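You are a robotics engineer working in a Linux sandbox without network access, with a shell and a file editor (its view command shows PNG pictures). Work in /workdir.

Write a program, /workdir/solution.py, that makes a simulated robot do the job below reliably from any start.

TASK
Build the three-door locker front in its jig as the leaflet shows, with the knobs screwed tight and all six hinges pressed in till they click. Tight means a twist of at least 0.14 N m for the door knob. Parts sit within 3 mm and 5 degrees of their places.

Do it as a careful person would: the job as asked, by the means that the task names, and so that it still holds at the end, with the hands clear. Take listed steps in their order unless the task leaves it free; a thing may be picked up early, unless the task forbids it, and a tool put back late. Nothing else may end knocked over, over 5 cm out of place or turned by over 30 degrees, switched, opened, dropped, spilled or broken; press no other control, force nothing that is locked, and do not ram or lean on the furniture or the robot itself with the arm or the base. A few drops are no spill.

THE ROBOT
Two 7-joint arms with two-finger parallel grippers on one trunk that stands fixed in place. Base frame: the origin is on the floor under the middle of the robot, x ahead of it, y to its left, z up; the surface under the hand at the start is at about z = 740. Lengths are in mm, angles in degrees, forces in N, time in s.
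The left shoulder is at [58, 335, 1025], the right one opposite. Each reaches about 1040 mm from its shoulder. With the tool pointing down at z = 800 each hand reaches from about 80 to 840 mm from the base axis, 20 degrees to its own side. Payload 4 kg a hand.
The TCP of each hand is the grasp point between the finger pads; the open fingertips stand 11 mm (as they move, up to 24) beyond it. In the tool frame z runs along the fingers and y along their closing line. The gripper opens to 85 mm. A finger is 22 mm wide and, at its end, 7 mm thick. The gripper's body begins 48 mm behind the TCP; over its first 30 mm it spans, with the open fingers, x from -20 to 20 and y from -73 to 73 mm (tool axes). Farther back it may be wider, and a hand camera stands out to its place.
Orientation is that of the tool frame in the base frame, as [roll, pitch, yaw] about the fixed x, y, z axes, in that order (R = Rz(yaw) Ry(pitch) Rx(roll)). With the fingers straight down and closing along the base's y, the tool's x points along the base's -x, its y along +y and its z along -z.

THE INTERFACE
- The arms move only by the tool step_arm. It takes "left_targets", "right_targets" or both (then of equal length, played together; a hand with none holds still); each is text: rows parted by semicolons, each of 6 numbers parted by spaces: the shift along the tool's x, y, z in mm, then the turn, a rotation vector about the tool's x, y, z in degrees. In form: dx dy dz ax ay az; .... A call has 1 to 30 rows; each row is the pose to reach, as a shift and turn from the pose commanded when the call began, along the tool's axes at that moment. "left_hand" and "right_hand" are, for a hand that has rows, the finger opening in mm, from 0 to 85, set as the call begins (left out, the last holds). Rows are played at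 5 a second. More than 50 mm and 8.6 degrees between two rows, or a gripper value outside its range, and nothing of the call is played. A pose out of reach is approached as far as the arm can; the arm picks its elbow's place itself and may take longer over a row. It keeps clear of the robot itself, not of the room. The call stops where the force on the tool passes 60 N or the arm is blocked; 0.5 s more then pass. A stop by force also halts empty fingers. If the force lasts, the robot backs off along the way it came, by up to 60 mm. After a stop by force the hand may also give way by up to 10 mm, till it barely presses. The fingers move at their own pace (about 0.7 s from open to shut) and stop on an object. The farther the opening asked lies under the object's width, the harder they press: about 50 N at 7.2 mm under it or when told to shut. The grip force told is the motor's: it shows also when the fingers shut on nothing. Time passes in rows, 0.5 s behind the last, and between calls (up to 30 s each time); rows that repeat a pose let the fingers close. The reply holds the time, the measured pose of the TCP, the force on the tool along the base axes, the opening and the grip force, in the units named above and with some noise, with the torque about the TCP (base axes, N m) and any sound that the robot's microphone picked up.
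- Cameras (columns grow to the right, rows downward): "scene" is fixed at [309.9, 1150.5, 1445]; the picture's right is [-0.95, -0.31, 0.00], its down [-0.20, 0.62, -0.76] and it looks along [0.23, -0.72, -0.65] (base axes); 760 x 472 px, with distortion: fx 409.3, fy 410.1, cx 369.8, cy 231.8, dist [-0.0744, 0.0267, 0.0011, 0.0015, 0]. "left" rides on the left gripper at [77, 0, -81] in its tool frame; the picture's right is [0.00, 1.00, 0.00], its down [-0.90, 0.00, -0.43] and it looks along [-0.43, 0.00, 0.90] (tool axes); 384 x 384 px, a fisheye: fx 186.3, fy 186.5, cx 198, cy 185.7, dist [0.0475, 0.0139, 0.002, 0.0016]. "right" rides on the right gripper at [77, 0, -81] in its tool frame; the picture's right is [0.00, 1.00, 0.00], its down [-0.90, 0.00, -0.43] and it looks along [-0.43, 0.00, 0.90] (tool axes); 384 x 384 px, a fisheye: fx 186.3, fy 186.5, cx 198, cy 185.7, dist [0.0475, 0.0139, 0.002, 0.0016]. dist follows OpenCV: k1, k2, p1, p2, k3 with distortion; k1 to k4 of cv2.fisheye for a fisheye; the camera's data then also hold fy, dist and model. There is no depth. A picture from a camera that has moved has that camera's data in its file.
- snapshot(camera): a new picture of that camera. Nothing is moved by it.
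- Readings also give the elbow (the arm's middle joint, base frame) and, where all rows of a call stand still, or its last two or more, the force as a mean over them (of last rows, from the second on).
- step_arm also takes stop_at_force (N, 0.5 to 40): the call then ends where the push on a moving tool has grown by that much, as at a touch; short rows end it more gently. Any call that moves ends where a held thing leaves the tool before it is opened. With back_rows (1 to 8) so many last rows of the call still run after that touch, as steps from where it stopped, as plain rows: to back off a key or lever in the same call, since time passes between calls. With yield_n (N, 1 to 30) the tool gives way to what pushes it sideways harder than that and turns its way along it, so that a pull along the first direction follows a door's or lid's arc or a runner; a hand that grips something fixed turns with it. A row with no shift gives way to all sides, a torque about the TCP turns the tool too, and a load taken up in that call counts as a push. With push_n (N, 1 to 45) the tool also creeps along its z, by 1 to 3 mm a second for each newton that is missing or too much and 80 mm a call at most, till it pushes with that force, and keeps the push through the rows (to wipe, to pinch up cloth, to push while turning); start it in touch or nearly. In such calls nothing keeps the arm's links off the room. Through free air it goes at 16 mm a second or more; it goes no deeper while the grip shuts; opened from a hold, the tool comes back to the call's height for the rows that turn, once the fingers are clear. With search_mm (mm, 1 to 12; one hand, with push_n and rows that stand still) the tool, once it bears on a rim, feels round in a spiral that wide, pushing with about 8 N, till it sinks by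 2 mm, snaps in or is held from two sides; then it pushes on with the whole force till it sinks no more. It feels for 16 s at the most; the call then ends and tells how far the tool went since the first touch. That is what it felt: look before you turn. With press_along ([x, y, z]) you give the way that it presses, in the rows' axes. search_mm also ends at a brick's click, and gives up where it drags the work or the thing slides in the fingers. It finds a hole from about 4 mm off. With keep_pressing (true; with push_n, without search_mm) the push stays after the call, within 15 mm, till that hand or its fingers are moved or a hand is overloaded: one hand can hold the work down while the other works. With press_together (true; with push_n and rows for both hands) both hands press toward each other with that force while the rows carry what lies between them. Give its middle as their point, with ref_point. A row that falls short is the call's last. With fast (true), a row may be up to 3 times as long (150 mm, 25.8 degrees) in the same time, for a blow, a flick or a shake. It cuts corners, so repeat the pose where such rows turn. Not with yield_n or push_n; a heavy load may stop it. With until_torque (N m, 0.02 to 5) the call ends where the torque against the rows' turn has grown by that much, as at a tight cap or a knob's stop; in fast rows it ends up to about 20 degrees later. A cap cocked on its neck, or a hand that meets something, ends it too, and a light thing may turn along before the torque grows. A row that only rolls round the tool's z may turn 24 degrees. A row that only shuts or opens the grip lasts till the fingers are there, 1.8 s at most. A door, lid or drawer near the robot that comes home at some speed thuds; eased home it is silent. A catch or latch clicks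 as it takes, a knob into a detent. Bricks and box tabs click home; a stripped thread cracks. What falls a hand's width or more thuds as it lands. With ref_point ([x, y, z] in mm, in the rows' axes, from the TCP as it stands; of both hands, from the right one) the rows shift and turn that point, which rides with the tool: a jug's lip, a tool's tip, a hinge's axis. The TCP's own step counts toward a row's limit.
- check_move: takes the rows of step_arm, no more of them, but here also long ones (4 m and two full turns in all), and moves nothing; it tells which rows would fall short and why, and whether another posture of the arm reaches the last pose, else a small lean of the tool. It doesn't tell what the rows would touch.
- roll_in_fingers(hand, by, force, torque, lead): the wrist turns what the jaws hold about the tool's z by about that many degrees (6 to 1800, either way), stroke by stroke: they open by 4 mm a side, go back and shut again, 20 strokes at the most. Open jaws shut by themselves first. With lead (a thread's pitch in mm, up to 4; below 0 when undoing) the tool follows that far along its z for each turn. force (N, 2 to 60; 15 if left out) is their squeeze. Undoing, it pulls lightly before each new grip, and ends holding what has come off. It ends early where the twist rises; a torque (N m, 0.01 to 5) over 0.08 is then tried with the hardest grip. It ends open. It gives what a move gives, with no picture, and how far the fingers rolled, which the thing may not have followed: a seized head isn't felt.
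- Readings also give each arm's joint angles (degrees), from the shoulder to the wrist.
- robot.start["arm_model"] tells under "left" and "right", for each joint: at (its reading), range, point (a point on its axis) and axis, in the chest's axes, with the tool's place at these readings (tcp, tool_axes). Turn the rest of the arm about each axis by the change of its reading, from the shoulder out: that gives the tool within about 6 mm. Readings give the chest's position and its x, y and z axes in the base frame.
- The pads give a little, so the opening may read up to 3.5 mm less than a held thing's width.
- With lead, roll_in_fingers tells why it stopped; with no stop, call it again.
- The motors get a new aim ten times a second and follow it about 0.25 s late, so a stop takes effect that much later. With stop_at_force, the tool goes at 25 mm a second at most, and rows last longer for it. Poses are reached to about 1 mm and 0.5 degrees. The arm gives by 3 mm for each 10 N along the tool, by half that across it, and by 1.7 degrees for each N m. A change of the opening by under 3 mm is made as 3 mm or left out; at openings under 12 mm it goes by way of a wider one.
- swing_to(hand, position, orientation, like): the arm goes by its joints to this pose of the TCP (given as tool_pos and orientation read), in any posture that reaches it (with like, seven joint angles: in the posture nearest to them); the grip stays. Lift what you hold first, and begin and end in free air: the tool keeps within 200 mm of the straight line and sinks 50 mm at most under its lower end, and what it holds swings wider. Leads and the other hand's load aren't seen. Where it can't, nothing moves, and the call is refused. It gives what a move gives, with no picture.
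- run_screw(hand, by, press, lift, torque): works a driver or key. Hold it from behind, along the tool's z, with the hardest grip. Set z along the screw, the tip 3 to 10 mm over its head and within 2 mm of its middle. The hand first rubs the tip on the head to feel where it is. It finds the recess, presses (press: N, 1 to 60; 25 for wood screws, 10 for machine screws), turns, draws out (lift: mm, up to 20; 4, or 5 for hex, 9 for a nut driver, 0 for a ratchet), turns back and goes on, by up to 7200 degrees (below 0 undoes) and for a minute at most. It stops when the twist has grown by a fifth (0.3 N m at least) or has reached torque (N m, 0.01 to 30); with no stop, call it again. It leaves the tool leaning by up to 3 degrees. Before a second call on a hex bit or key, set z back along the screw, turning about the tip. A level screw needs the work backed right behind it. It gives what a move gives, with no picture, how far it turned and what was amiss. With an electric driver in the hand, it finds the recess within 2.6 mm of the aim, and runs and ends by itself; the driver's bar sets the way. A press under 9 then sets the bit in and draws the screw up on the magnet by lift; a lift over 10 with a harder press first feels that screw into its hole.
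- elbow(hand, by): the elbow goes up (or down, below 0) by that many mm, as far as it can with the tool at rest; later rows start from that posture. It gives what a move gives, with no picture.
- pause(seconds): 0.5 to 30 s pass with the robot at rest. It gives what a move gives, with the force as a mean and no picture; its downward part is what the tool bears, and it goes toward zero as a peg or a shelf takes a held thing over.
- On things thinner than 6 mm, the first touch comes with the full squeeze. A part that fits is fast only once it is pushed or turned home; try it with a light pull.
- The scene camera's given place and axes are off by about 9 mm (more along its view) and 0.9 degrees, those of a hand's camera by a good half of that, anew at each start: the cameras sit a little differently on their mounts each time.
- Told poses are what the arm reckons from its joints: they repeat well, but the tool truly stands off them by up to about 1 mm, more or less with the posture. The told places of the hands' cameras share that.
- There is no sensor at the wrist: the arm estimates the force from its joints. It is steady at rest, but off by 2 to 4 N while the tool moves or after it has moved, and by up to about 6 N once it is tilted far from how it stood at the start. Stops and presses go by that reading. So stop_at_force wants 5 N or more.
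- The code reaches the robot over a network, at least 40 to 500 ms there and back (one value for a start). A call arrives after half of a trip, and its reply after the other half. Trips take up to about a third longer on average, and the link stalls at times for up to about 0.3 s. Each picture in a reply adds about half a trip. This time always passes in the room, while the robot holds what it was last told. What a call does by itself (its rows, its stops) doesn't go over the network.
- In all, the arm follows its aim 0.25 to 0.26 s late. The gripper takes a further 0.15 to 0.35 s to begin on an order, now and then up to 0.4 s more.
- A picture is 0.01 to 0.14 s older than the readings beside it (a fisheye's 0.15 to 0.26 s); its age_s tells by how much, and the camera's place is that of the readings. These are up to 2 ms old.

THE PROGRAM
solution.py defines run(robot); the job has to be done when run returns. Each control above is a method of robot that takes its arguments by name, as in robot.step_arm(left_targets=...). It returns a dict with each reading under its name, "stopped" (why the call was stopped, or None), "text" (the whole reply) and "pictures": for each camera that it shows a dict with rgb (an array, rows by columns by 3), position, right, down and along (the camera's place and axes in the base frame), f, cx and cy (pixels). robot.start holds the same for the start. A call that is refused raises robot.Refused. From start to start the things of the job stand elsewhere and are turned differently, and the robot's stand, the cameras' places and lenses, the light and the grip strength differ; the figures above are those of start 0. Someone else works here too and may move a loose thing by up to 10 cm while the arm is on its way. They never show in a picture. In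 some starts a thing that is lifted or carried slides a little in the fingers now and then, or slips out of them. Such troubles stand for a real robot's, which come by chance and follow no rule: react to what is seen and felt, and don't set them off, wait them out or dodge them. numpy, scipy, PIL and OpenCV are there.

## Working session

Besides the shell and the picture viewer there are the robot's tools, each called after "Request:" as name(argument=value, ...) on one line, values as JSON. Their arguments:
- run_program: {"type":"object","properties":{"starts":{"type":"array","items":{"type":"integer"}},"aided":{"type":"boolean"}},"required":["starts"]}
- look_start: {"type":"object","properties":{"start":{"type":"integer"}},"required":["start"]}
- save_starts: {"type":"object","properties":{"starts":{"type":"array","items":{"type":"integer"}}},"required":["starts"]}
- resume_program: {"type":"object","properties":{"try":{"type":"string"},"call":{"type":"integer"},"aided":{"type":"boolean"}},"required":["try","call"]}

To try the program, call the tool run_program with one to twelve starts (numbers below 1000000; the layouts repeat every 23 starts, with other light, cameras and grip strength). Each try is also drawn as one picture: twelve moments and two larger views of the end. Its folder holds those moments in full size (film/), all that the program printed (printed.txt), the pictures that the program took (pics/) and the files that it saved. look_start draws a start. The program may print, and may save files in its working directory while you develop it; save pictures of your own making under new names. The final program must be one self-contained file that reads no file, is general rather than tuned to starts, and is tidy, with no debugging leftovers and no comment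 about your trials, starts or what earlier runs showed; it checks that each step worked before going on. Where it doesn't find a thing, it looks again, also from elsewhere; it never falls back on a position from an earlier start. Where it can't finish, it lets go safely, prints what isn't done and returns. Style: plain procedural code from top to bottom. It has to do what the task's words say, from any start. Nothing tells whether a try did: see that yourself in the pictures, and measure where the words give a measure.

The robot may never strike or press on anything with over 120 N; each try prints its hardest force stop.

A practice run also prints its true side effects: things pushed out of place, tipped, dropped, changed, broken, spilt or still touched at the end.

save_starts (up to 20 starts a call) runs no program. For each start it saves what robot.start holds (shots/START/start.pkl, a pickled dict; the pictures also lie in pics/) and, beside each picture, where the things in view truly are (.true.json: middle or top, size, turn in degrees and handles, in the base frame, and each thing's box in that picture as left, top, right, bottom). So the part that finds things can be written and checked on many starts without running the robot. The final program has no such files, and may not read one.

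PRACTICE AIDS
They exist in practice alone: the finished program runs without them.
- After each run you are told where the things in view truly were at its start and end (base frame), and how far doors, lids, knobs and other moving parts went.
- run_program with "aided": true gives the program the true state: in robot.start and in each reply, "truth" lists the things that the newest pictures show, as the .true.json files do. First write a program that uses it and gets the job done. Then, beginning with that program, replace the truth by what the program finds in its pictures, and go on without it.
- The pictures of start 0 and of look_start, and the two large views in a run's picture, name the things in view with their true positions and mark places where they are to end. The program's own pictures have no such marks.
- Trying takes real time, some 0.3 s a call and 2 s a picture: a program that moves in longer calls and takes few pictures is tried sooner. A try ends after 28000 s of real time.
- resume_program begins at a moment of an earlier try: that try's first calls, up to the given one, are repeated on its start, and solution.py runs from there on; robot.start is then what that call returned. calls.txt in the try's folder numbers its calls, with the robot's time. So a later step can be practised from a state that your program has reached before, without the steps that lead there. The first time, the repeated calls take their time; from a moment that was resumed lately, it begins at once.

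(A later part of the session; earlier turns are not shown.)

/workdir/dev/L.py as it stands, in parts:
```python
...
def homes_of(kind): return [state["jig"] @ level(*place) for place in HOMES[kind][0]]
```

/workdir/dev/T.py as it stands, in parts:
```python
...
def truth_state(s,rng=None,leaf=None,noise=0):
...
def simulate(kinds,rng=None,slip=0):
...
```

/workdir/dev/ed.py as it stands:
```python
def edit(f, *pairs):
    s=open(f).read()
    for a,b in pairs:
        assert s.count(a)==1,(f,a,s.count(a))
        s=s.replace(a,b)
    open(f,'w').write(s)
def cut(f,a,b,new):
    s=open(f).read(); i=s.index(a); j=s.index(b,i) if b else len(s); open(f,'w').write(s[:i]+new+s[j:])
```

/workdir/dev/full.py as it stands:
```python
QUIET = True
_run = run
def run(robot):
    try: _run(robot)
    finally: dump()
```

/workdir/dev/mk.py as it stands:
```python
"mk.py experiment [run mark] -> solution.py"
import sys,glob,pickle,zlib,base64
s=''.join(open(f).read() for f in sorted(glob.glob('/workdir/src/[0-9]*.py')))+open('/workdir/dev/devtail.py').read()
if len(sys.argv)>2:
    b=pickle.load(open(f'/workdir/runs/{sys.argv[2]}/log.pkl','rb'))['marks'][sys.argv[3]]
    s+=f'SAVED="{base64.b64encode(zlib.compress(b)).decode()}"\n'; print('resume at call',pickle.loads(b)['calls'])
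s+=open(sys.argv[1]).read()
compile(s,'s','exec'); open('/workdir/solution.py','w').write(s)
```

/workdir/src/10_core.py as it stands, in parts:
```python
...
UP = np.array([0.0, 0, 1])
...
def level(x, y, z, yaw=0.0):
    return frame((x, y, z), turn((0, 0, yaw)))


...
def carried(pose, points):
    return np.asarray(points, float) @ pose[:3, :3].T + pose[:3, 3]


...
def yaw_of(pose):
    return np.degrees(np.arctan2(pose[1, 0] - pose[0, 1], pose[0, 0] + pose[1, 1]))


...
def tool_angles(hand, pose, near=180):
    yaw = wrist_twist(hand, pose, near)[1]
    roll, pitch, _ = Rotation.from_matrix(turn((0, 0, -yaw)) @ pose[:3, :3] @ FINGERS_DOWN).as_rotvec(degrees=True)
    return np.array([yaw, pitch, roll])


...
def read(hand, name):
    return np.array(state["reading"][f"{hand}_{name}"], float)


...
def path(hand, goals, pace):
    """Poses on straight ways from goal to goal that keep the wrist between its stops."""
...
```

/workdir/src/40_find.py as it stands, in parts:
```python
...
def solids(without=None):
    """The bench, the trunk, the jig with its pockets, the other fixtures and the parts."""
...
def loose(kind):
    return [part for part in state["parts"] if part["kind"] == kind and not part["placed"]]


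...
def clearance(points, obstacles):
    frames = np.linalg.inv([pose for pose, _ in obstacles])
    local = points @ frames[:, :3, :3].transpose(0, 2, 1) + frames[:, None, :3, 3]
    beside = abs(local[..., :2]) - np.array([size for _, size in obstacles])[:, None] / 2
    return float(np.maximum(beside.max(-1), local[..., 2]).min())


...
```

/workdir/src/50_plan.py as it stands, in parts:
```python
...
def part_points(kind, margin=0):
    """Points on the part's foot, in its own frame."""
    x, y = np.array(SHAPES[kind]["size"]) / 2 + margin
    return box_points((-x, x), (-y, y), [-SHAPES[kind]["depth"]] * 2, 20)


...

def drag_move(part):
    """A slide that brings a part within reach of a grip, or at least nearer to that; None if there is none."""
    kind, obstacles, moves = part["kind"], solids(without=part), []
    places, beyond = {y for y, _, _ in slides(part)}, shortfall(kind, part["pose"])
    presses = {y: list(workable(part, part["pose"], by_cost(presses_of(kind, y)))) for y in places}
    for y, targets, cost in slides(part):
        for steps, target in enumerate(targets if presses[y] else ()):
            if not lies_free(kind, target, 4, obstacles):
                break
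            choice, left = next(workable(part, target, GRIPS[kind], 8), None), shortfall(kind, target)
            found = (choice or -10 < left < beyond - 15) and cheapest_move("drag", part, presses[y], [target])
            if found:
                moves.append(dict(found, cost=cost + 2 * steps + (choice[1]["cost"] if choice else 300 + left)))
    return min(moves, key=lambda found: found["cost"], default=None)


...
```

```bash
cd /workdir/src; python3 - <<'E'
import sys; sys.path.insert(0,'../dev')
from ed import *
edit('50_plan.py',('''def drag_move(part):
    """A slide that brings a part within reach of a grip, or at least nearer to that; None if there is none."""
    kind, obstacles, moves = part["kind"], solids(without=part), []
''','''def eased(obstacles, points):
    """The obstacles, each shrunk by as much as the points already reach into it."""
    depths = [min(clearance(points, [solid]) - 1, 0) for solid in obstacles]
    return [(top @ level(0, 0, depth), np.add(size, 2 * depth)) for (top, size), depth in zip(obstacles, depths)]


def drag_move(part):
    """A slide that brings a part within reach of a grip, or at least nearer to that; None if there is none."""
    kind, moves = part["kind"], []
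    obstacles = eased(solids(without=part), carried(part["pose"], part_points(kind, 4) + 4 * UP))
'''))
E
cd ..; cat > /tmp/a.py <<'E'
exec(open('/workdir/dev/T.py').read())
for l in [(250,0,2.5),(245,-10,2.5),(240,15,2.5)]:
    truth_state(17,leaf=l); t0=time.time()
    simulate(("plain rail","drilled rail"))
    st=loose('stile'); H=homes_of('stile')
    for p,h in zip([st[0],st[1],st[3]],H[::-1]): p.update(pose=h,placed=True)
    m=drag_move(st[2]); print(l,m and (m['target'][:2,3],yaw_of(m['target']),m['cost'],tool_angles('right',st[2]['pose']@m['grip']['pose'])))
    st[2]['pose']=level(917,-141,758,-14)
    m=drag_move(st[2]); print(l,m and (m['target'][:2,3],yaw_of(m['target']),m['cost'],tool_angles('right',st[2]['pose']@m['grip']['pose'])))
    print(simulate(("stile",)),round(time.time()-t0))
E
python3 /tmp/a.py; cat dev/x_drag.py; grep -h dragged runs/*/notes.txt | tail -20
```

```text
(250, 0, 2.5) (array([ 915.63, -158.85]), np.float64(-41.0), 40.0, array([-188.,   34.,   -0.]))
(250, 0, 2.5) (array([ 885.03, -127.43]), np.float64(-32.0), 30.0, array([-194.,   26.,    0.]))
stile: R26~35 R20>s R0 13
(245, -10, 2.5) (array([ 877.71, -217.81]), np.float64(45.999999999999986), 54.0, array([-158.,   48.,   -0.]))
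(245, -10, 2.5) (array([ 885.03, -127.43]), np.float64(-32.0), 30.0, array([-194.,   26.,    0.]))
stile: R26~35 R20>s R0 11
(240, 15, 2.5) (array([ 915.63, -158.85]), np.float64(-41.0), 40.0, array([-188.,   34.,   -0.]))
(240, 15, 2.5) (array([ 820.01, -197.  ]), np.float64(-13.999999999999998), np.float64(70.77359201354605), array([-194.,   34.,   -0.]))
stile: R34~112 R20 10
QUIET=True
def run(robot):
    state.update(robot=robot, reading=robot.start, load=None, heard="", setbacks=0, tried=[], upset=False)
    try:
        get_to_know_the_bench()
        rng=np.random.default_rng(int(read('left','tool_pos')[0]*10)); n=0
        for rnd in range(9):
            opts=[]
            for part in loose('stile'):
                obstacles=solids(without=part)
                if tilt_of(part['pose'])>1: continue
                for y,targets,cost in slides(part):
                    targets=targets[:6]
                    if not all(lies_free('stile',t,4,obstacles) for t in targets): continue
                    p0,p1=carried(part['pose'],(0,y,0)),carried(targets[-1],(0,y,0))
                    d=(p1-p0)/np.linalg.norm(p1-p0)
                    if abs(d@part['pose'][:3,0])<0.85: continue
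                    pr=[c for c in workable(part,part['pose'],by_cost(presses_of('stile',y))) if c[1]['cost']>=34 and (part['pose']@c[1]['pose'])[:3,2]@d<-0.3]
                    m=pr and cheapest_move('drag',part,pr,[targets[-1]])
                    if m: opts.append((rng.random()+0.5*(y!=0)*(rnd%2)+p0[0]/300,y,m))
            if not opts: break
            _,y,m=max(opts,key=lambda o:o[0]); part=m['part']; DRAG_FORCE[0]=(8,15,22)[(rnd+int(read('left','tool_pos')[0]*0))%3]
            try:
                inspect(m['hand'],part,m['grip']); before=part['pose'].copy(); t0=None
                drag(m['hand'],part,m['grip'],m['target']); fell=LOG['notes'][-1]
                v=picture(m['hand']) if False else look_down_on(part['pose'][:3,3],200)[0]
                pose,share=best_of(recognise([v],'stile',g) for g in (part['pose'],before,frame((before[:3,3]+part['pose'][:3,3])/2,before[:3,:3])))
                part.update(pose=pose,lost=False)
                print(f"F{DRAG_FORCE[0]} y{y} c{m['grip']['cost']:.0f} want",between(before,m['target'])[[0,1,5]].round(),'got',between(before,pose)[[0,1,5]].round(),round(share,2),'dz',fell.split(']')[2].split()[-1])
                if share<0.6: part['lost']=True; find_lost_parts()
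            except Trouble as t:
                print('trouble',t); let_go()
    except Exception:
        print(traceback.format_exc())
    finally:
        dump()
[51 t104 v20] dragged [-12.44 -55.55  -0.  ] [-10.8 -52.9   0. ] [1.1 3.3 6.9]
[61 t128 v22] dragged [-41.26 -23.88   0.  ] [-35.4 -16.4   0.6] [-0.3  5.3 17.1]
[70 t145 v24] dragged [-60.77   6.69   0.17] [-49.1   8.5  -3.1] [ 7.8 -0.3 21.2]
[78 t138 v32] dragged [-49.38 -36.53   0.  ] [-46.8 -36.4  -2.8] [-0.8  0.9  6.7]
[88 t160 v34] dragged [-57.13  23.98  -0.  ] [-53.6  25.3  -2.8] [ 1.1 -1.5 16.8]
[51 t104 v20] dragged [-61.68  -5.35   0.  ] [-59.6  -5.7  -2.6] [ 1.7 -0.8  7.3]
[60 t123 v22] dragged [-60.89 -10.35  -0.3 ] [-56.1  -8.1  -1.4] [ 4.2  1.6 13.4]
[69 t140 v24] dragged [-61.77   0.43   0.92] [-50.9   4.   -3.2] [ 9.7  0.8 20.4]
[86 t169 v30] dragged [-59.89 -13.4    0.  ] [-56.7 -10.9  -2.5] [6.1 0.8 6.7]
[51 t100 v20] dragged [-47.08 -14.61   0.  ] [-43.7 -12.6  -0.3] [ 1.3 -0.4  6.6]
[60 t118 v22] dragged [-58.62   5.96   1.05] [-52.    9.7  -2.2] [ 4.4  1.9 13. ]
[69 t134 v24] dragged [-41.53  24.17   2.63] [-35.4  30.7   0.1] [ 2.5  2.2 21.7]
[79 t156 v26] dragged [-60.8    7.67   0.  ] [-58.5   7.6  -2.8] [ 0.1 -0.3  7.3]
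[51 t109 v20] dragged [-46.88 -11.32   0.  ] [-47.5 -11.5  -8.5] [-1.  -1.2  1.7]
[60 t132 v22] dragged [-57.81 -22.9    0.  ] [-52.1 -21.   -0.5] [ 3.5  1.8 15.6]
[70 t157 v24] dragged [-46.68  12.48   0.  ] [-37.3  14.6  -0.2] [ 3.7 -0.8 23.4]
[58 t111 v23] dragged [-56.48 -15.97   0.  ] [-53.5 -15.9  -1.7] [2.  1.4 7.3]
[68 t134 v25] dragged [-61.74  -6.83   0.  ] [-55.3  -3.8  -3.2] [ 4.6  1.9 15.4]
[152 t280 v48] dragged [-100.95  -10.18    0.  ] [-96.9  -7.7  -2.9] [ 0.7  0.  14.8]
[176 t351 v53] dragged [-102.87    1.16    0.  ] [-100.1    4.4   -1.7] [-0.9  0.6 15. ]
```

```bash
cd /workdir; cp solution.py dev/final_029.py; python3 dev/mk.py dev/full.py
```

```text
(no output)
```

Request:
run_program(starts=[472,477,470,471,473,474,475,476,478,479])

```text
start 472: the program ran to its end; ended at 1599 s after 508 calls; force stops 0; side effects: none; picture: runs/030_start472/film.png
truly, at the start (base frame, mm): plain rail middle [284.0, 121.0, 749.0], turned -90.0 degrees; drilled rail middle [382.0, 144.0, 749.0], turned -91.0 degrees; stile middle [754.0, 565.0, 749.0], turned 180.0 degrees; stile middle [720.0, 303.0, 749.0], turned 5.0 degrees; stile middle [714.0, 27.0, 749.0], turned 1.0 degrees; stile middle [811.0, -171.0, 749.0], turned 103.0 degrees; locker door middle [380.0, 638.0, 777.0], turned -88.0 degrees; locker door middle [570.0, 638.0, 777.0], turned -93.0 degrees; locker door middle [540.0, -318.0, 777.0], turned -88.0 degrees; door knob middle [649.0, -218.0, 753.0], turned -91.0 degrees; door knob middle [652.0, -292.0, 753.0], turned -60.0 degrees; door knob middle [749.0, -396.0, 753.0], turned -109.0 degrees; knock-in hinge middle [325.0, -256.0, 755.0], turned -90.0 degrees; knock-in hinge middle [325.0, -318.0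, 755.0], turned -90.0 degrees; knock-in hinge middle [325.0, -380.0, 755.0], turned -90.0 degrees; knock-in hinge middle [399.0, -256.0, 755.0], turned -90.0 degrees
truly, at the end (base frame, mm): plain rail middle [457.0, 160.0, 758.0], turned -90.0 degrees; drilled rail middle [643.0, 160.0, 758.0], turned -90.0 degrees; stile middle [550.0, 455.0, 758.0], turned 90.0 degrees; stile middle [550.0, 258.0, 758.0], turned 90.0 degrees; stile middle [550.0, 62.0, 758.0], turned 90.0 degrees; stile middle [550.0, -134.0, 758.0], turned 90.0 degrees; locker door middle [550.0, 356.0, 763.0], turned -90.0 degrees; locker door middle [550.0, 160.0, 763.0], turned -90.0 degrees; locker door middle [550.0, -36.0, 763.0], turned -90.0 degrees; door knob middle [504.0, 357.0, 780.0], turned -87.0 degrees; door knob middle [504.0, -36.0, 780.0], turned -59.0 degrees; door knob middle [504.0, 160.0, 780.0], turned -108.0 degrees; knock-in hinge middle [625.0, 404.0, 768.0], turned -90.0 degrees; knock-in hinge middle [625.0, 308.0, 768.0], turned -90.0 degrees; knock-in hinge middle [625.0, 12.0, 768.0], turned -91.0 degrees; knock-in hinge middle [625.0, 208.0, 768.0], turned -89.0 degrees
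The locker front is built.

start 477: the program ran to its end; ended at 1995 s after 655 calls; force stops 0; side effects: none; picture: runs/030_start477/film.png
truly, at the start (base frame, mm): plain rail middle [419.0, 185.0, 749.0], turned -90.0 degrees; drilled rail middle [491.0, 120.0, 749.0], turned -88.0 degrees; stile middle [890.0, 539.0, 749.0], turned -74.0 degrees; stile middle [855.0, 335.0, 749.0], turned -2.0 degrees; stile middle [973.0, -185.0, 749.0], turned -8.0 degrees; stile middle [845.0, -199.0, 749.0], turned 13.0 degrees; locker door middle [480.0, 638.0, 777.0], turned -88.0 degrees; locker door middle [670.0, 638.0, 777.0], turned -93.0 degrees; locker door middle [640.0, -318.0, 777.0], turned -88.0 degrees; door knob middle [750.0, -245.0, 753.0], turned 21.0 degrees; door knob middle [766.0, -324.0, 753.0], turned -94.0 degrees; door knob middle [734.0, -434.0, 753.0], turned -86.0 degrees; knock-in hinge middle [425.0, -256.0, 755.0], turned -90.0 degrees; knock-in hinge middle [425.0, -318.0, 755.0], turned -90.0 degrees; knock-in hinge middle [425.0, -380.0, 755.0], turned -90.0 degrees; knock-in hinge middle [499.0, -256.0, 755.0], turned -90.0 degrees
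truly, at the end (base frame, mm): plain rail middle [557.0, 161.0, 758.0], turned -90.0 degrees; drilled rail middle [743.0, 161.0, 758.0], turned -90.0 degrees; stile middle [650.0, 62.0, 758.0], turned -90.0 degrees; stile middle [650.0, 455.0, 758.0], turned 90.0 degrees; stile middle [650.0, 258.0, 758.0], turned -90.0 degrees; stile middle [650.0, -134.0, 758.0], turned 90.0 degrees; locker door middle [650.0, 357.0, 763.0], turned -90.0 degrees; locker door middle [650.0, 161.0, 763.0], turned -90.0 degrees; locker door middle [651.0, -36.0, 763.0], turned -90.0 degrees; door knob middle [604.0, 357.0, 780.0], turned 21.0 degrees; door knob middle [604.0, 160.0, 780.0], turned -92.0 degrees; door knob middle [605.0, -36.0, 780.0], turned -85.0 degrees; knock-in hinge middle [725.0, 405.0, 768.0], turned -90.0 degrees; knock-in hinge middle [725.0, 309.0, 768.0], turned -91.0 degrees; knock-in hinge middle [725.0, 209.0, 768.0], turned -91.0 degrees; knock-in hinge middle [725.0, 113.0, 768.0], turned -90.0 degrees
Setback: the fingers missed a stile.
The locker front is built.

start 470: the program ran to its end; ended at 1759 s after 622 calls; force stops 0; side effects: none; picture: runs/030_start470/film.png
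truly, at the start (base frame, mm): plain rail middle [364.0, 312.0, 749.0], turned -89.0 degrees; drilled rail middle [448.0, 310.0, 749.0], turned -90.0 degrees; stile middle [882.0, 662.0, 749.0], turned -90.0 degrees; stile middle [750.0, 430.0, 749.0], turned 3.0 degrees; stile middle [791.0, 146.0, 749.0], turned 2.0 degrees; stile middle [881.0, -115.0, 749.0], turned -171.0 degrees; locker door middle [430.0, 788.0, 777.0], turned -88.0 degrees; locker door middle [620.0, 788.0, 777.0], turned -93.0 degrees; locker door middle [590.0, -168.0, 777.0], turned -88.0 degrees; door knob middle [597.0, -56.0, 753.0], turned -88.0 degrees; door knob middle [738.0, -61.0, 753.0], turned -71.0 degrees; door knob middle [727.0, -158.0, 753.0], turned -102.0 degrees; knock-in hinge middle [375.0, -106.0, 755.0], turned -90.0 degrees; knock-in hinge middle [375.0, -168.0, 755.0], turned -90.0 degrees; knock-in hinge middle [375.0, -230.0, 755.0], turned -90.0 degrees; knock-in hinge middle [449.0, -106.0, 755.0], turned -90.0 degrees
truly, at the end (base frame, mm): plain rail middle [507.0, 310.0, 758.0], turned -90.0 degrees; drilled rail middle [693.0, 310.0, 758.0], turned -90.0 degrees; stile middle [599.0, 16.0, 758.0], turned -90.0 degrees; stile middle [600.0, 604.0, 758.0], turned -90.0 degrees; stile middle [599.0, 212.0, 758.0], turned 90.0 degrees; stile middle [601.0, 408.0, 758.0], turned -90.0 degrees; locker door middle [600.0, 310.0, 763.0], turned -90.0 degrees; locker door middle [601.0, 506.0, 763.0], turned -90.0 degrees; locker door middle [601.0, 115.0, 763.0], turned -90.0 degrees; door knob middle [554.0, 310.0, 780.0], turned -73.0 degrees; door knob middle [555.0, 506.0, 780.0], turned -174.0 degrees; knock-in hinge middle [675.0, 458.0, 768.0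], turned -89.0 degrees; knock-in hinge middle [675.0, 358.0, 768.0], turned -89.0 degrees; knock-in hinge middle [675.0, 554.0, 768.0], turned -91.0 degrees; knock-in hinge middle [675.0, 262.0, 768.0], turned -89.0 degrees; knock-in hinge middle [675.0, 162.0, 768.0], turned -89.0 degrees
Setback: the right hand did not get where it was sent (stopped in row 14 (right hand): the held thing left the tool; the commanded pose is now the measured one).
Setback: the left hand did not get where it was sent (stopped in row 8 (left hand): the held thing left the tool; the commanded pose is now the measured one).
The locker front is built.

start 471: the program ran to its end; ended at 1671 s after 567 calls; force stops 0; side effects: none; picture: runs/030_start471/film.png
truly, at the start (base frame, mm): plain rail middle [349.0, 297.0, 749.0], turned 93.0 degrees; drilled rail middle [433.0, 232.0, 749.0], turned -92.0 degrees; stile middle [825.0, 661.0, 749.0], turned 171.0 degrees; stile middle [766.0, 373.0, 749.0], turned 11.0 degrees; stile middle [771.0, 119.0, 749.0], turned -5.0 degrees; stile middle [888.0, -155.0, 749.0], turned -35.0 degrees; locker door middle [430.0, 738.0, 777.0], turned -88.0 degrees; locker door middle [744.0, 696.0, 765.0], turned -113.0 degrees; locker door middle [590.0, -218.0, 777.0], turned -88.0 degrees; door knob middle [776.0, -186.0, 753.0], turned -105.0 degrees; door knob middle [722.0, -136.0, 753.0], turned -61.0 degrees; door knob middle [732.0, -271.0, 753.0], turned -79.0 degrees; knock-in hinge middle [375.0, -156.0, 755.0], turned -90.0 degrees; knock-in hinge middle [375.0, -218.0, 755.0], turned -90.0 degrees; knock-in hinge middle [375.0, -280.0, 755.0], turned -90.0 degrees; knock-in hinge middle [449.0, -156.0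, 755.0], turned -90.0 degrees
truly, at the end (base frame, mm): plain rail middle [507.0, 260.0, 758.0], turned 90.0 degrees; drilled rail middle [693.0, 260.0, 758.0], turned -90.0 degrees; stile middle [600.0, 554.0, 758.0], turned 90.0 degrees; stile middle [599.0, 358.0, 758.0], turned 90.0 degrees; stile middle [600.0, -34.0, 758.0], turned -90.0 degrees; stile middle [600.0, 162.0, 758.0], turned -90.0 degrees; locker door middle [600.0, 456.0, 763.0], turned -90.0 degrees; locker door middle [600.0, 260.0, 763.0], turned -90.0 degrees; locker door middle [600.0, 64.0, 763.0], turned -90.0 degrees; door knob middle [554.0, 456.0, 780.0], turned -105.0 degrees; door knob middle [554.0, 64.0, 780.0], turned -60.0 degrees; door knob middle [554.0, 260.0, 780.0], turned -78.0 degrees; knock-in hinge middle [675.0, 308.0, 768.0], turned -90.0 degrees; knock-in hinge middle [675.0, 408.0, 768.0], turned -90.0 degrees; knock-in hinge middle [675.0, 504.0, 768.0], turned -90.0 degrees; knock-in hinge middle [675.0, 212.0, 768.0], turned -90.0 degrees
The locker front is built.

start 473: the program ran to its end; ended at 1679 s after 542 calls; force stops 0; side effects: none; picture: runs/030_start473/film.png
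truly, at the start (base frame, mm): plain rail middle [364.0, 280.0, 749.0], turned -89.0 degrees; drilled rail middle [432.0, 277.0, 749.0], turned -89.0 degrees; stile middle [820.0, 697.0, 749.0], turned -156.0 degrees; stile middle [772.0, 440.0, 749.0], turned -10.0 degrees; stile middle [766.0, 175.0, 749.0], turned -3.0 degrees; stile middle [815.0, -263.0, 749.0], turned 172.0 degrees; locker door middle [430.0, 738.0, 777.0], turned -88.0 degrees; locker door middle [620.0, 738.0, 777.0], turned -93.0 degrees; locker door middle [590.0, -218.0, 777.0], turned -88.0 degrees; door knob middle [840.0, -63.0, 753.0], turned 179.0 degrees; door knob middle [728.0, -157.0, 753.0], turned -90.0 degrees; door knob middle [670.0, -335.0, 753.0], turned -85.0 degrees; knock-in hinge middle [375.0, -156.0, 755.0], turned -90.0 degrees; knock-in hinge middle [375.0, -218.0, 755.0], turned -90.0 degrees; knock-in hinge middle [375.0, -280.0, 755.0], turned -90.0 degrees; knock-in hinge middle [449.0, -156.0, 755.0], turned -90.0 degrees
truly, at the end (base frame, mm): plain rail middle [507.0, 260.0, 758.0], turned -90.0 degrees; drilled rail middle [693.0, 260.0, 758.0], turned -90.0 degrees; stile middle [600.0, 555.0, 758.0], turned 90.0 degrees; stile middle [599.0, 358.0, 758.0], turned -90.0 degrees; stile middle [600.0, 162.0, 758.0], turned 90.0 degrees; stile middle [600.0, -34.0, 758.0], turned 90.0 degrees; locker door middle [600.0, 260.0, 763.0], turned -90.0 degrees; locker door middle [600.0, 456.0, 763.0], turned -90.0 degrees; locker door middle [600.0, 65.0, 763.0], turned -90.0 degrees; door knob middle [554.0, 456.0, 780.0], turned 151.0 degrees; door knob middle [554.0, 260.0, 780.0], turned -89.0 degrees; knock-in hinge middle [675.0, 308.0, 768.0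], turned -90.0 degrees; knock-in hinge middle [675.0, 408.0, 768.0], turned -90.0 degrees; knock-in hinge middle [675.0, 504.0, 768.0], turned -91.0 degrees
The locker front is built.

start 474: the program ran to its end; ended at 1689 s after 558 calls; force stops 0; side effects: none; picture: runs/030_start474/film.png
truly, at the start (base frame, mm): plain rail middle [299.0, 214.0, 749.0], turned -91.0 degrees; drilled rail middle [384.0, 208.0, 749.0], turned 89.0 degrees; stile middle [831.0, 652.0, 749.0], turned 56.0 degrees; stile middle [832.0, 513.0, 749.0], turned 104.0 degrees; stile middle [710.0, 97.0, 749.0], turned -2.0 degrees; stile middle [805.0, -208.0, 749.0], turned 21.0 degrees; locker door middle [380.0, 688.0, 777.0], turned -88.0 degrees; locker door middle [570.0, 688.0, 777.0], turned -93.0 degrees; locker door middle [540.0, -268.0, 777.0], turned -88.0 degrees; door knob middle [708.0, -134.0, 753.0], turned -80.0 degrees; door knob middle [697.0, -215.0, 753.0], turned -110.0 degrees; door knob middle [673.0, -292.0, 753.0], turned -113.0 degrees; knock-in hinge middle [325.0, -206.0, 755.0], turned -90.0 degrees; knock-in hinge middle [325.0, -268.0, 755.0], turned -90.0 degrees; knock-in hinge middle [325.0, -330.0, 755.0], turned -90.0 degrees; knock-in hinge middle [399.0, -206.0, 755.0], turned -90.0 degrees
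truly, at the end (base frame, mm): plain rail middle [457.0, 211.0, 758.0], turned -90.0 degrees; drilled rail middle [643.0, 210.0, 758.0], turned -90.0 degrees; stile middle [549.0, 505.0, 758.0], turned 90.0 degrees; stile middle [551.0, 309.0, 758.0], turned 90.0 degrees; stile middle [549.0, 112.0, 758.0], turned -90.0 degrees; stile middle [550.0, -84.0, 758.0], turned -90.0 degrees; locker door middle [551.0, 211.0, 763.0], turned -90.0 degrees; locker door middle [550.0, 407.0, 763.0], turned -90.0 degrees; locker door middle [550.0, 15.0, 763.0], turned -90.0 degrees; door knob middle [505.0, 210.0, 780.0], turned -79.0 degrees; door knob middle [504.0, 407.0, 780.0], turned -111.0 degrees; door knob middle [504.0, 14.0, 780.0], turned -112.0 degrees; knock-in hinge middle [625.0, 454.0, 768.0], turned -91.0 degrees; knock-in hinge middle [625.0, 358.0, 768.0], turned -91.0 degrees; knock-in hinge middle [625.0, 62.0, 768.0], turned -91.0 degrees; knock-in hinge middle [625.0, 258.0, 768.0], turned -90.0 degrees
The locker front is built.

start 475: the program ran to its end; ended at 1690 s after 534 calls; force stops 0; side effects: none; picture: runs/030_start475/film.png
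truly, at the start (base frame, mm): plain rail middle [290.0, 327.0, 749.0], turned -90.0 degrees; drilled rail middle [380.0, 319.0, 749.0], turned -88.0 degrees; stile middle [769.0, 678.0, 749.0], turned -134.0 degrees; stile middle [730.0, 433.0, 749.0], turned -4.0 degrees; stile middle [722.0, 185.0, 749.0], turned -3.0 degrees; stile middle [814.0, -9.0, 749.0], turned 69.0 degrees; locker door middle [380.0, 788.0, 777.0], turned -88.0 degrees; locker door middle [570.0, 788.0, 777.0], turned -93.0 degrees; locker door middle [540.0, -168.0, 777.0], turned -88.0 degrees; door knob middle [751.0, -124.0, 753.0], turned -77.0 degrees; door knob middle [739.0, -176.0, 753.0], turned -68.0 degrees; door knob middle [747.0, -254.0, 753.0], turned -86.0 degrees; knock-in hinge middle [325.0, -106.0, 755.0], turned -90.0 degrees; knock-in hinge middle [325.0, -168.0, 755.0], turned -90.0 degrees; knock-in hinge middle [325.0, -230.0, 755.0], turned -90.0 degrees; knock-in hinge middle [399.0, -106.0, 755.0], turned -90.0 degrees
truly, at the end (base frame, mm): plain rail middle [457.0, 310.0, 758.0], turned -90.0 degrees; drilled rail middle [643.0, 310.0, 758.0], turned -90.0 degrees; stile middle [549.0, 605.0, 758.0], turned -90.0 degrees; stile middle [550.0, 408.0, 758.0], turned -90.0 degrees; stile middle [549.0, 212.0, 758.0], turned 90.0 degrees; stile middle [550.0, 16.0, 758.0], turned 90.0 degrees; locker door middle [550.0, 310.0, 763.0], turned -90.0 degrees; locker door middle [551.0, 506.0, 763.0], turned -90.0 degrees; locker door middle [551.0, 115.0, 763.0], turned -90.0 degrees; door knob middle [505.0, 506.0, 780.0], turned -75.0 degrees; door knob middle [504.0, 310.0, 780.0], turned -71.0 degrees; door knob middle [505.0, 114.0, 780.0], turned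 -86.0 degrees; knock-in hinge middle [625.0, 458.0, 768.0], turned -89.0 degrees; knock-in hinge middle [625.0, 358.0, 768.0], turned -90.0 degrees; knock-in hinge middle [625.0, 554.0, 768.0], turned -91.0 degrees; knock-in hinge middle [625.0, 262.0, 768.0], turned -91.0 degrees
Setback: the left hand did not get where it was sent (stopped in row 4 (left hand): the held thing left the tool; the commanded pose is now the measured one).
The locker front is built.

start 476: the program ran to its end; ended at 1943 s after 601 calls; force stops 0; side effects: none; picture: runs/030_start476/film.png
truly, at the start (base frame, mm): plain rail middle [349.0, 200.0, 749.0], turned -88.0 degrees; drilled rail middle [434.0, 248.0, 749.0], turned -87.0 degrees; stile middle [811.0, 584.0, 749.0], turned 160.0 degrees; stile middle [765.0, 336.0, 749.0], turned -8.0 degrees; stile middle [781.0, 37.0, 749.0], turned 5.0 degrees; stile middle [829.0, -242.0, 749.0], turned -31.0 degrees; locker door middle [430.0, 688.0, 777.0], turned -88.0 degrees; locker door middle [620.0, 688.0, 777.0], turned -93.0 degrees; locker door middle [590.0, -268.0, 777.0], turned -88.0 degrees; door knob middle [714.0, -168.0, 753.0], turned -65.0 degrees; door knob middle [718.0, -259.0, 753.0], turned -45.0 degrees; door knob middle [711.0, -340.0, 753.0], turned -112.0 degrees; knock-in hinge middle [375.0, -206.0, 755.0], turned -90.0 degrees; knock-in hinge middle [375.0, -268.0, 755.0], turned -90.0 degrees; knock-in hinge middle [375.0, -330.0, 755.0], turned -90.0 degrees; knock-in hinge middle [449.0, -206.0, 755.0], turned -90.0 degrees
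truly, at the end (base frame, mm): plain rail middle [507.0, 211.0, 758.0], turned -90.0 degrees; drilled rail middle [693.0, 210.0, 758.0], turned -90.0 degrees; stile middle [600.0, 505.0, 758.0], turned 90.0 degrees; stile middle [599.0, 308.0, 758.0], turned -90.0 degrees; stile middle [600.0, -84.0, 758.0], turned 90.0 degrees; stile middle [600.0, 112.0, 758.0], turned -90.0 degrees; locker door middle [600.0, 210.0, 763.0], turned -90.0 degrees; locker door middle [600.0, 406.0, 763.0], turned -90.0 degrees; locker door middle [600.0, 14.0, 763.0], turned -90.0 degrees; door knob middle [554.0, 406.0, 780.0], turned -63.0 degrees; door knob middle [554.0, 210.0, 780.0], turned -43.0 degrees; knock-in hinge middle [675.0, 358.0, 768.0], turned -89.0 degrees; knock-in hinge middle [675.0, 454.0, 768.0], turned -90.0 degrees; knock-in hinge middle [675.0, 62.0, 768.0], turned -91.0 degrees; knock-in hinge middle [675.0, 258.0, 768.0], turned -90.0 degrees; knock-in hinge middle [675.0, 162.0, 768.0], turned -90.0 degrees
Setback: a hinge did not come up with the fingers.
Setback: the left hand did not get where it was sent (stopped in row 5 (left hand): the held thing left the tool; the commanded pose is now the measured one).
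The locker front is built.

start 478: the program ran to its end; ended at 1683 s after 576 calls; force stops 0; side effects: none; picture: runs/030_start478/film.png
truly, at the start (base frame, mm): plain rail middle [300.0, 299.0, 749.0], turned -88.0 degrees; drilled rail middle [396.0, 241.0, 749.0], turned -90.0 degrees; stile middle [855.0, 659.0, 749.0], turned 18.0 degrees; stile middle [749.0, 379.0, 749.0], turned -6.0 degrees; stile middle [724.0, 107.0, 749.0], turned 2.0 degrees; stile middle [729.0, -210.0, 749.0], turned -175.0 degrees; locker door middle [380.0, 738.0, 777.0], turned -88.0 degrees; locker door middle [570.0, 738.0, 777.0], turned -93.0 degrees; locker door middle [540.0, -218.0, 777.0], turned -88.0 degrees; door knob middle [661.0, -154.0, 753.0], turned -76.0 degrees; door knob middle [651.0, -208.0, 753.0], turned -89.0 degrees; door knob middle [662.0, -271.0, 753.0], turned -156.0 degrees; knock-in hinge middle [325.0, -156.0, 755.0], turned -90.0 degrees; knock-in hinge middle [325.0, -218.0, 755.0], turned -90.0 degrees; knock-in hinge middle [325.0, -280.0, 755.0], turned -90.0 degrees; knock-in hinge middle [399.0, -156.0, 755.0], turned -90.0 degrees
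truly, at the end (base frame, mm): plain rail middle [456.0, 261.0, 758.0], turned -90.0 degrees; drilled rail middle [643.0, 260.0, 758.0], turned -90.0 degrees; stile middle [551.0, 555.0, 758.0], turned -90.0 degrees; stile middle [551.0, 358.0, 758.0], turned -90.0 degrees; stile middle [550.0, 162.0, 758.0], turned 90.0 degrees; stile middle [549.0, -34.0, 758.0], turned -90.0 degrees; locker door middle [550.0, 260.0, 763.0], turned -90.0 degrees; locker door middle [550.0, 456.0, 763.0], turned -90.0 degrees; locker door middle [550.0, 64.0, 763.0], turned -90.0 degrees; door knob middle [504.0, 456.0, 780.0], turned -75.0 degrees; door knob middle [504.0, 65.0, 780.0], turned -89.0 degrees; door knob middle [504.0, 260.0, 780.0], turned -156.0 degrees; knock-in hinge middle [625.0, 408.0, 768.0], turned -89.0 degrees; knock-in hinge middle [625.0, 504.0, 768.0], turned -90.0 degrees; knock-in hinge middle [625.0, 308.0, 768.0], turned -90.0 degrees
Setback: a hinge does not sit in the fingers as it should.
The locker front is built.

start 479: the program ran to its end; ended at 1617 s after 553 calls; force stops 0; side effects: none; picture: runs/030_start479/film.png
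truly, at the start (base frame, mm): plain rail middle [309.0, 225.0, 749.0], turned -92.0 degrees; drilled rail middle [389.0, 244.0, 749.0], turned -87.0 degrees; stile middle [724.0, 716.0, 749.0], turned -9.0 degrees; stile middle [729.0, 379.0, 749.0], turned -14.0 degrees; stile middle [744.0, 140.0, 749.0], turned -16.0 degrees; stile middle [788.0, -128.0, 749.0], turned -45.0 degrees; locker door middle [380.0, 738.0, 777.0], turned -88.0 degrees; locker door middle [570.0, 738.0, 777.0], turned -93.0 degrees; locker door middle [540.0, -218.0, 777.0], turned -88.0 degrees; door knob middle [656.0, -118.0, 753.0], turned -122.0 degrees; door knob middle [651.0, -192.0, 753.0], turned 162.0 degrees; door knob middle [685.0, -290.0, 753.0], turned -81.0 degrees; knock-in hinge middle [325.0, -156.0, 755.0], turned -90.0 degrees; knock-in hinge middle [325.0, -218.0, 755.0], turned -90.0 degrees; knock-in hinge middle [325.0, -280.0, 755.0], turned -90.0 degrees; knock-in hinge middle [399.0, -156.0, 755.0], turned -90.0 degrees
truly, at the end (base frame, mm): plain rail middle [457.0, 260.0, 758.0], turned -90.0 degrees; drilled rail middle [643.0, 260.0, 758.0], turned -90.0 degrees; stile middle [550.0, 555.0, 758.0], turned -90.0 degrees; stile middle [550.0, 358.0, 758.0], turned -90.0 degrees; stile middle [549.0, 162.0, 758.0], turned -90.0 degrees; stile middle [551.0, -34.0, 758.0], turned -90.0 degrees; locker door middle [550.0, 260.0, 764.0], turned -90.0 degrees; locker door middle [550.0, 456.0, 763.0], turned -90.0 degrees; locker door middle [550.0, 64.0, 763.0], turned -90.0 degrees; door knob middle [504.0, 456.0, 780.0], turned -119.0 degrees; door knob middle [504.0, 64.0, 780.0], turned 163.0 degrees; door knob middle [504.0, 260.0, 780.0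], turned -79.0 degrees; knock-in hinge middle [625.0, 504.0, 768.0], turned -91.0 degrees; knock-in hinge middle [625.0, 16.0, 768.0], turned -90.0 degrees; knock-in hinge middle [625.0, 308.0, 768.0], turned -90.0 degrees; knock-in hinge middle [625.0, 112.0, 768.0], turned -90.0 degrees
Setback: the right hand did not get where it was sent (stopped in row 4 (right hand): the held thing left the tool; the commanded pose is now the measured one).
The locker front is built.
```

```bash
cd /workdir; python3 - <<'E'
import cv2
im=cv2.imread('runs/029_start472/film.png')
a=cv2.resize(im[670:870,250:420],None,fx=5,fy=5,interpolation=cv2.INTER_CUBIC)
b=cv2.resize(im[430:550,1090:1192],(850,1000),interpolation=cv2.INTER_CUBIC)
cv2.imwrite('m.png',cv2.hconcat([a,b]))
E
grep -n "step\|dragged\|SETBACK\|examined" runs/030_start477/notes.txt | head -60; awk '{printf "%s:%s%s ", $1,$2,($4=="snapshot"?"S":"")}' runs/029_start472/calls.txt | cut -d' ' -f415-500 | fold -w 200
```

```text
23:[52 t123 v22] examined hinge [517. 153.] [521.5  141.5  755.99] 88.00 0.29
24:[58 t134 v25] examined hinge [517. 102.] [521.5  113.   755.99] 88.00 0.29
25:[65 t151 v28] examined hinge [ 424. -255.] [ 424.5 -256.   756. ] 0.00 0.84
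26:[65 t151 v28] step plain rail fit left 0.00 [418.18 185.9 ] [556. 160.] 0.00
35:[90 t210 v34] step drilled rail fit left 6.25 [490.56 120.05] [742.8  159.96] 0.00
43:[111 t246 v40] step stile fit left 12.00 [888.67 539.91] [649.72 453.79] 0.00
48:[118 t260 v42] SETBACK the fingers missed a stile 
49:[128 t273 v46] examined stile [898.71 629.79] [899.27 630.38 758.  ] 0.00 0.99
50:[128 t273 v46] step stile fit left 16.00 [899.27 630.38] [649.71  61.79] 0.00
59:[149 t318 v51] step stile drag right 18.00 [ 845.11 -198.1 ] [ 816.29 -201.12] 0.00
61:[155 t339 v52] dragged [-51.21  -2.91  -0.  ] [-46.3  -0.6  -1.2] [ 0.8 -0.4 13.4]
62:[165 t354 v56] examined stile [ 808.71 -201.21] [ 809.04 -200.73  758.  ] 0.00 0.79
63:[165 t354 v56] step stile relay right 64.50 [ 809.04 -200.73] [ 571.71 -447.21] 0.00
68:[177 t384 v58] step stile fit right 0.00 [ 573.07 -447.64] [ 649.71 -134.21] 0.00
77:[198 t420 v63] step stile drag left 18.00 [854.54 334.65] [831.55 337.81] 0.00
79:[204 t442 v64] dragged [-41.24   7.2    0.  ] [-36.9   5.7  -2.6] [ 2.1  0.1 12.1]
80:[214 t456 v68] examined stile [829.71 341.79] [828.2  341.59 758.  ] 0.00 0.99
81:[214 t456 v68] step stile relay left 61.00 [828.2  341.59] [661.71 332.79] 0.00
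86:[226 t483 v70] step stile fit left 0.00 [661.22 333.01] [649.72 453.79] 0.00
95:[245 t517 v75] step stile drag right 34.00 [ 973.   -183.95] [ 915.8  -157.41] 0.00
97:[251 t543 v76] dragged [-97.39  54.04   0.  ] [-92.4  56.2  -3.4] [ 0.3 -2.3 14.9]
98:[261 t557 v80] examined stile [ 919.71 -144.21] [ 918.18 -144.8   758.  ] 0.00 0.95
99:[261 t557 v80] step stile fit right 27.50 [ 918.18 -144.8 ] [649.71 257.79] 0.00
109:[283 t610 v86] step door fit left 0 [479.76 638.13] [649.72 355.79] 0.00
118:[303 t652 v91] step door fit right 0 [ 639.93 -317.21] [649.71 -36.21] 0.00
127:[323 t689 v96] step door fit left 0 [669.97 638.13] [649.71 159.79] 0.00
136:[345 t733 v101] step knob fit right 0 [ 732.65 -431.31] [604.21 -36.21] 0.00
149:[375 t992 v104] step knob relay right 0 [ 765.59 -323.88] [ 451.71 -174.21] 0.00
153:[385 t1016 v105] step knob fit left 0 [ 451.78 -174.17] [604.21 159.79] 0.00
166:[415 t1270 v108] step knob relay right 0 [ 750.09 -245.11] [ 451.71 -174.21] 0.00
170:[426 t1300 v109] step knob fit left 0 [ 452.08 -174.63] [604.22 355.79] 0.00
183:[456 t1557 v112] step hinge fit right 0 [ 497.95 -380.14] [724.21 -84.21] 0.00
194:[480 t1606 v116] step hinge fit left 0 [ 424.73 -256.2 ] [724.22 403.79] 0.00
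205:[507 t1664 v120] step hinge fit left 6 [ 499.06 -256.02] [724.21 111.79] 0.00
216:[529 t1707 v124] step hinge fit right 12 [ 499.23 -318.07] [724.21  11.79] 0.00
227:[553 t1766 v128] step hinge fit left 12 [ 424.94 -318.25] [724.21 307.79] 0.00
238:[577 t1814 v132] step hinge relay right 0 [ 425.08 -380.33] [ 421.71 -135.21] 0.00
242:[596 t1850 v137] examined hinge [ 424.71 -135.21] [ 422.71 -135.71  751.  ] 0.00 0.89
243:[596 t1850 v137] step hinge fit left 0 [ 422.71 -135.71] [724.21 207.79] 0.00
415:1383.0 416:1388.7 417:1391.5 418:1392.6 419:1392.8S 420:1394.1 421:1396.2 422:1397.9 423:1399.2 424:1400.5 425:1402.2 426:1402.5S 427:1404.5 428:1407.7 429:1410.4 430:1411.7 431:1413.0 432:1415.1 
433:1415.4S 434:1420.3 435:1420.6S 436:1422.2 437:1424.7 438:1426.9 439:1428.8 440:1434.5 441:1436.8 442:1437.9 443:1438.1S 444:1439.4 445:1441.6 446:1442.9 447:1444.2 448:1445.6 449:1447.3 450:1447.5
S 451:1449.6 452:1452.5 453:1455.2 454:1456.5 455:1457.8 456:1461.7 457:1467.3 458:1467.5S 459:1471.5 460:1471.7S 461:1473.3 462:1475.8 463:1477.8 464:1479.8 465:1485.3 466:1486.5 467:1486.7S 468:1487
.9 469:1490.0 470:1491.6 471:1492.9 472:1494.6 473:1494.8S 474:1500.3 475:1505.8 476:1508.6 477:1511.4 478:1512.7 479:1514.0 480:1515.7 481:1517.4 482:1522.0 483:1523.1 484:1527.0 485:1527.2S 486:1529
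.8 487:1530.0S 488:1532.0 489:1532.2S 490:1534.3 491:1534.5S 492:1538.5 493:1538.7S 494:1541.6 495:1541.8S 496:1544.4 497:1544.6S 498:1546.5 499:1546.8S 500:1548.6
```

View /workdir/m.png

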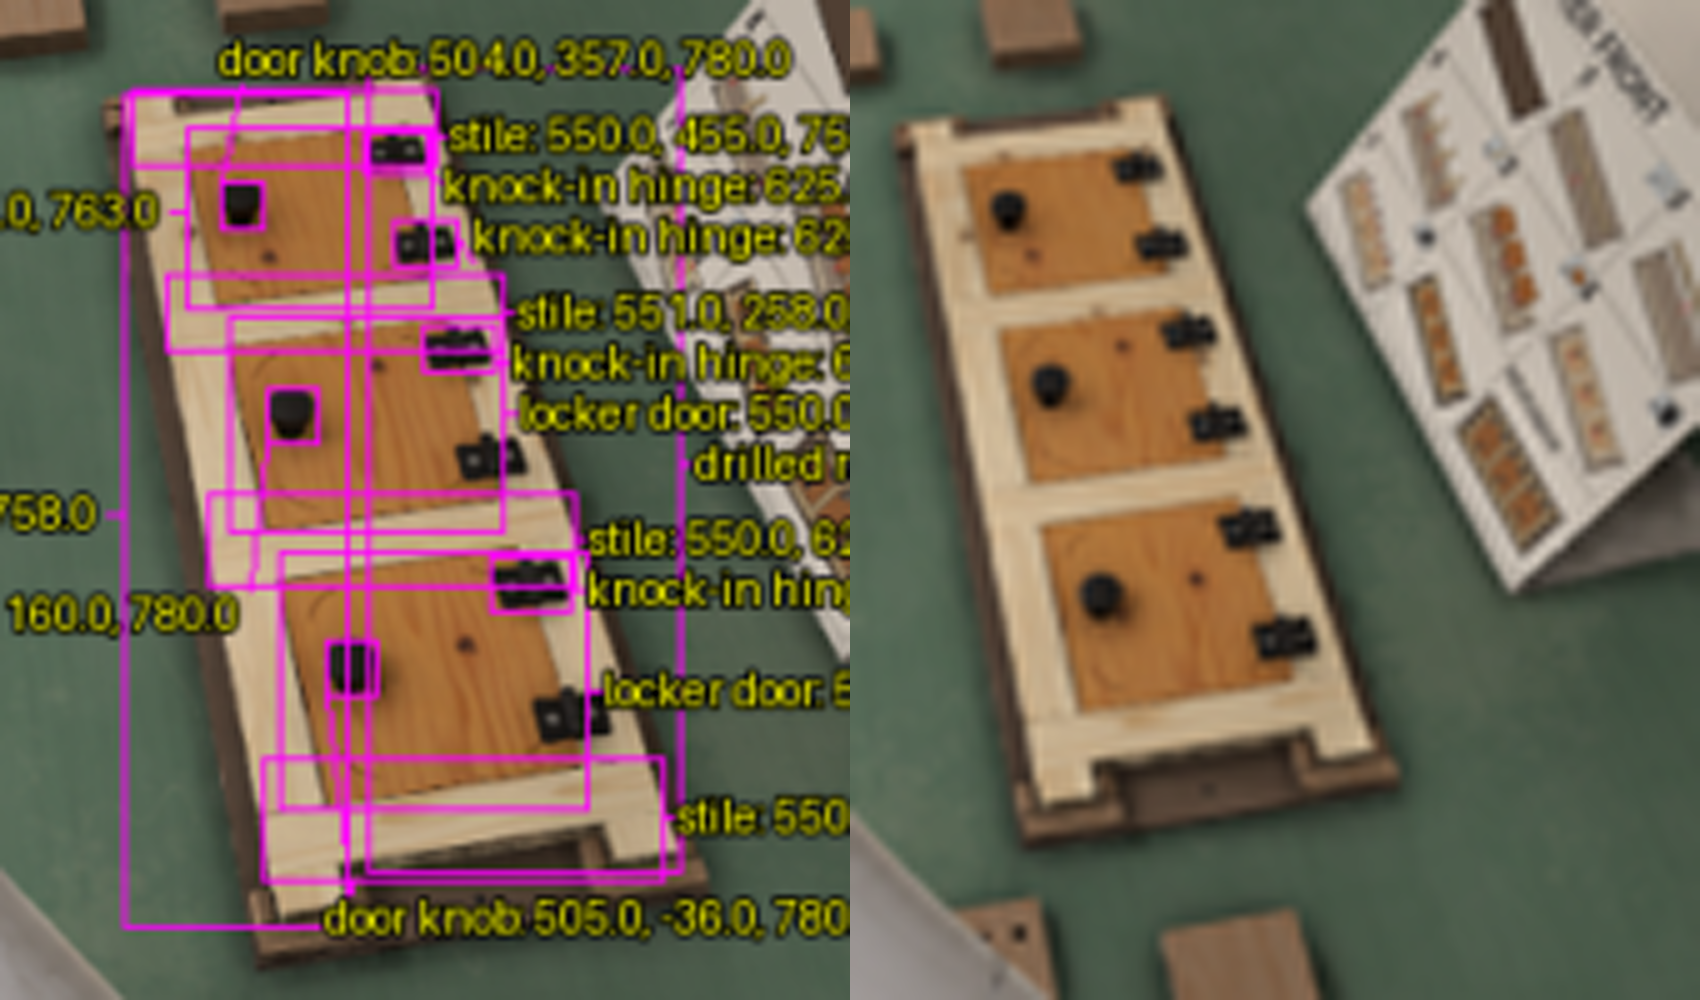

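```bash
cd /workdir; python3 - <<'E'
L=[l.split() for l in open('runs/029_start472/calls.txt')]
o=''
for a,b in zip(L[330:510],L[331:510]):
    o+=(f'S{b[0]}@{float(b[1]):.0f}\n' if b[3]=='snapshot' else f"{float(b[1])-float(a[1]):.1f}{b[3][0] if b[3][0]!='s' else ''} ")
print(o)
E
grep -n "step hinge" -A11 runs/030_start472/notes.txt | tail -40 | cut -c1-170
```

```text
1.5 1.3 1.7 S335@1224
4.5 4.6 S338@1234
3.3 S340@1237
1.7 2.5 2.0 1.9 4.0 0.6 1.1 1.7 2.3 S350@1255
2.6 S352@1258
2.0 S354@1260
1.9 S356@1262
4.5 S358@1267
2.8 S360@1270
3.8 S362@1274
2.0 2.7 2.0 1.9 4.9 1.1 S369@1289
1.3 2.5 1.3 1.3 1.3 1.7 S376@1298
5.3 1.9 2.8 2.7 1.3 1.5 6.0 1.2 5.5 S386@1327
4.1 S388@1331
1.7 2.6 1.9 2.0 5.8 1.1 S395@1346
1.3 2.4 1.5 1.3 1.3 1.8 S402@1356
2.1 2.9 2.7 1.3 1.4 2.8 S409@1370
5.2 S411@1375
1.7 2.5 1.8 1.9 5.7 2.8 1.1 S419@1393
1.3 2.1 1.7 1.3 1.3 1.7 S426@1402
2.0 3.2 2.7 1.3 1.3 2.1 S433@1415
4.9 S435@1421
1.6 2.5 2.2 1.9 5.7 2.3 1.1 S443@1438
1.3 2.2 1.3 1.3 1.4 1.7 S450@1448
2.1 2.9 2.7 1.3 1.3 3.9 5.6 S458@1468
4.0 S460@1472
1.6 2.5 2.0 2.0 5.5 1.2 S467@1487
1.2 2.1 1.6 1.3 1.7 S473@1495
5.5 5.5 2.8 2.8 1.3 1.3 1.7 1.7 4.6 1.1 3.9 S485@1527
2.6 S487@1530
2.0 S489@1532
2.1 S491@1534
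4.0 S493@1539
2.9 S495@1542
2.6 S497@1545
1.9 S499@1547
1.8 S501@1549
4.3 S503@1553
2.5 S505@1556
2.6 S507@1559
1.8 S509@1561
2.2 
171-[390 t1343 v87] down [-0.22 -0.32  3.98 -0.07 -0.14 -0.08]
172-[391 t1351 v87] search [-1.53 -0.39 -1.13 -0.27 -1.34  0.42]
173-[391 t1351 v87] askew -2.70 -2.28
174-[396 t1357 v88] verify hinge [-0.99 -0.79 -1.98  0.54  0.56  2.88] 0.81
175-[399 t1365 v88] pressed -1.00 -2.30 [-14.3   3.4  44.1] heard: snap
176-[401 t1367 v88] stays heard: snap
177:[401 t1367 v88] step hinge fit left 0 [ 324.97 -256.18] [624.42 403.79] 0.00
178-[403 t1370 v89] mark [-12.12   2.4 ] 0.98
179-[403 t1370 v89] mark [11.73  0.57] 0.98
180-[405 t1376 v90] inspect hinge [0.12 0.05 0.   0.   0.   0.19] 0.91
181-[408 t1382 v90] take hinge [-0.29  0.27 -0.71 -0.    0.   -0.02] 32.0
182-[413 t1394 v91] load hinge [-0.35  0.01  0.23 -0.03 -0.36  0.23] 0.88
183-[415 t1397 v91] down [ 0.2  -0.23 -0.77 -0.03  0.24  0.03]
184-[415 t1397 v91] askew -4.43 -4.40
185-[420 t1404 v92] verify hinge [ 0.61 -1.1  -1.86  1.16  0.51  3.98] 0.91
186-[423 t1412 v92] pressed -1.10 -2.40 [-16.9  -1.6  44.3] heard: snap
187-[425 t1414 v92] stays heard: snap
188:[425 t1414 v92] step hinge fit left 0 [ 325.38 -318.34] [624.47 307.79] 0.00
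189-[427 t1416 v93] mark [-11.84   0.87] 0.98
190-[427 t1416 v93] mark [11.77  0.85] 0.98
191-[429 t1422 v94] inspect hinge [-0.45 -0.04  0.    0.    0.   -0.05] 0.95
192-[432 t1428 v94] take hinge [-0.43  0.92 -0.81  0.4   0.    0.29] 32.0
193-[437 t1440 v95] load hinge [-0.45  0.01 -0.05  0.04 -0.37  0.4 ] 0.87
194-[439 t1443 v95] down [-0.22  0.08 -1.25 -0.15  0.03 -0.04]
195-[439 t1443 v95] askew -0.09 -0.13
196-[443 t1448 v96] verify hinge [-0.    0.29 -1.84 -0.42  1.13  0.01] 0.86
197-[446 t1456 v96] pressed -1.10 -2.30 [-17.7   0.5  44.3] heard: snap
198-[448 t1458 v96] stays heard: snap
199:[448 t1458 v96] step hinge fit right 6 [ 399.09 -318.34] [624.58 111.79] 0.00
200-[451 t1469 v97] mark [-11.52   0.67] 0.93
201-[451 t1469 v97] mark [11.38  0.7 ] 0.93
202-[453 t1473 v98] inspect hinge [-0.02  0.57  0.    0.    0.    0.  ] 0.95
203-[456 t1479 v98] take hinge [ 0.41  0.54  0.55  0.02  0.   -0.17] 32.0
204-[460 t1488 v99] load hinge [-0.35  0.07  0.    0.1  -0.77  0.03] 0.88
205-[462 t1492 v99] down [ 0.11  0.07 -0.92 -0.2   0.23 -0.07]
206-[462 t1492 v99] askew 0.04 -0.02
207-[466 t1496 v100] verify hinge [ 0.46  0.19 -2.3   0.51  0.52 -0.13] 0.86
208-[470 t1515 v100] pressed -0.90 -2.30 [-17.5   7.7  44.4] heard: snap
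209-[472 t1518 v100] stays heard: snap
210-[476 t1530 v100] pressed -2.00 -2.30 [-17.5  11.4  45.2] 
```

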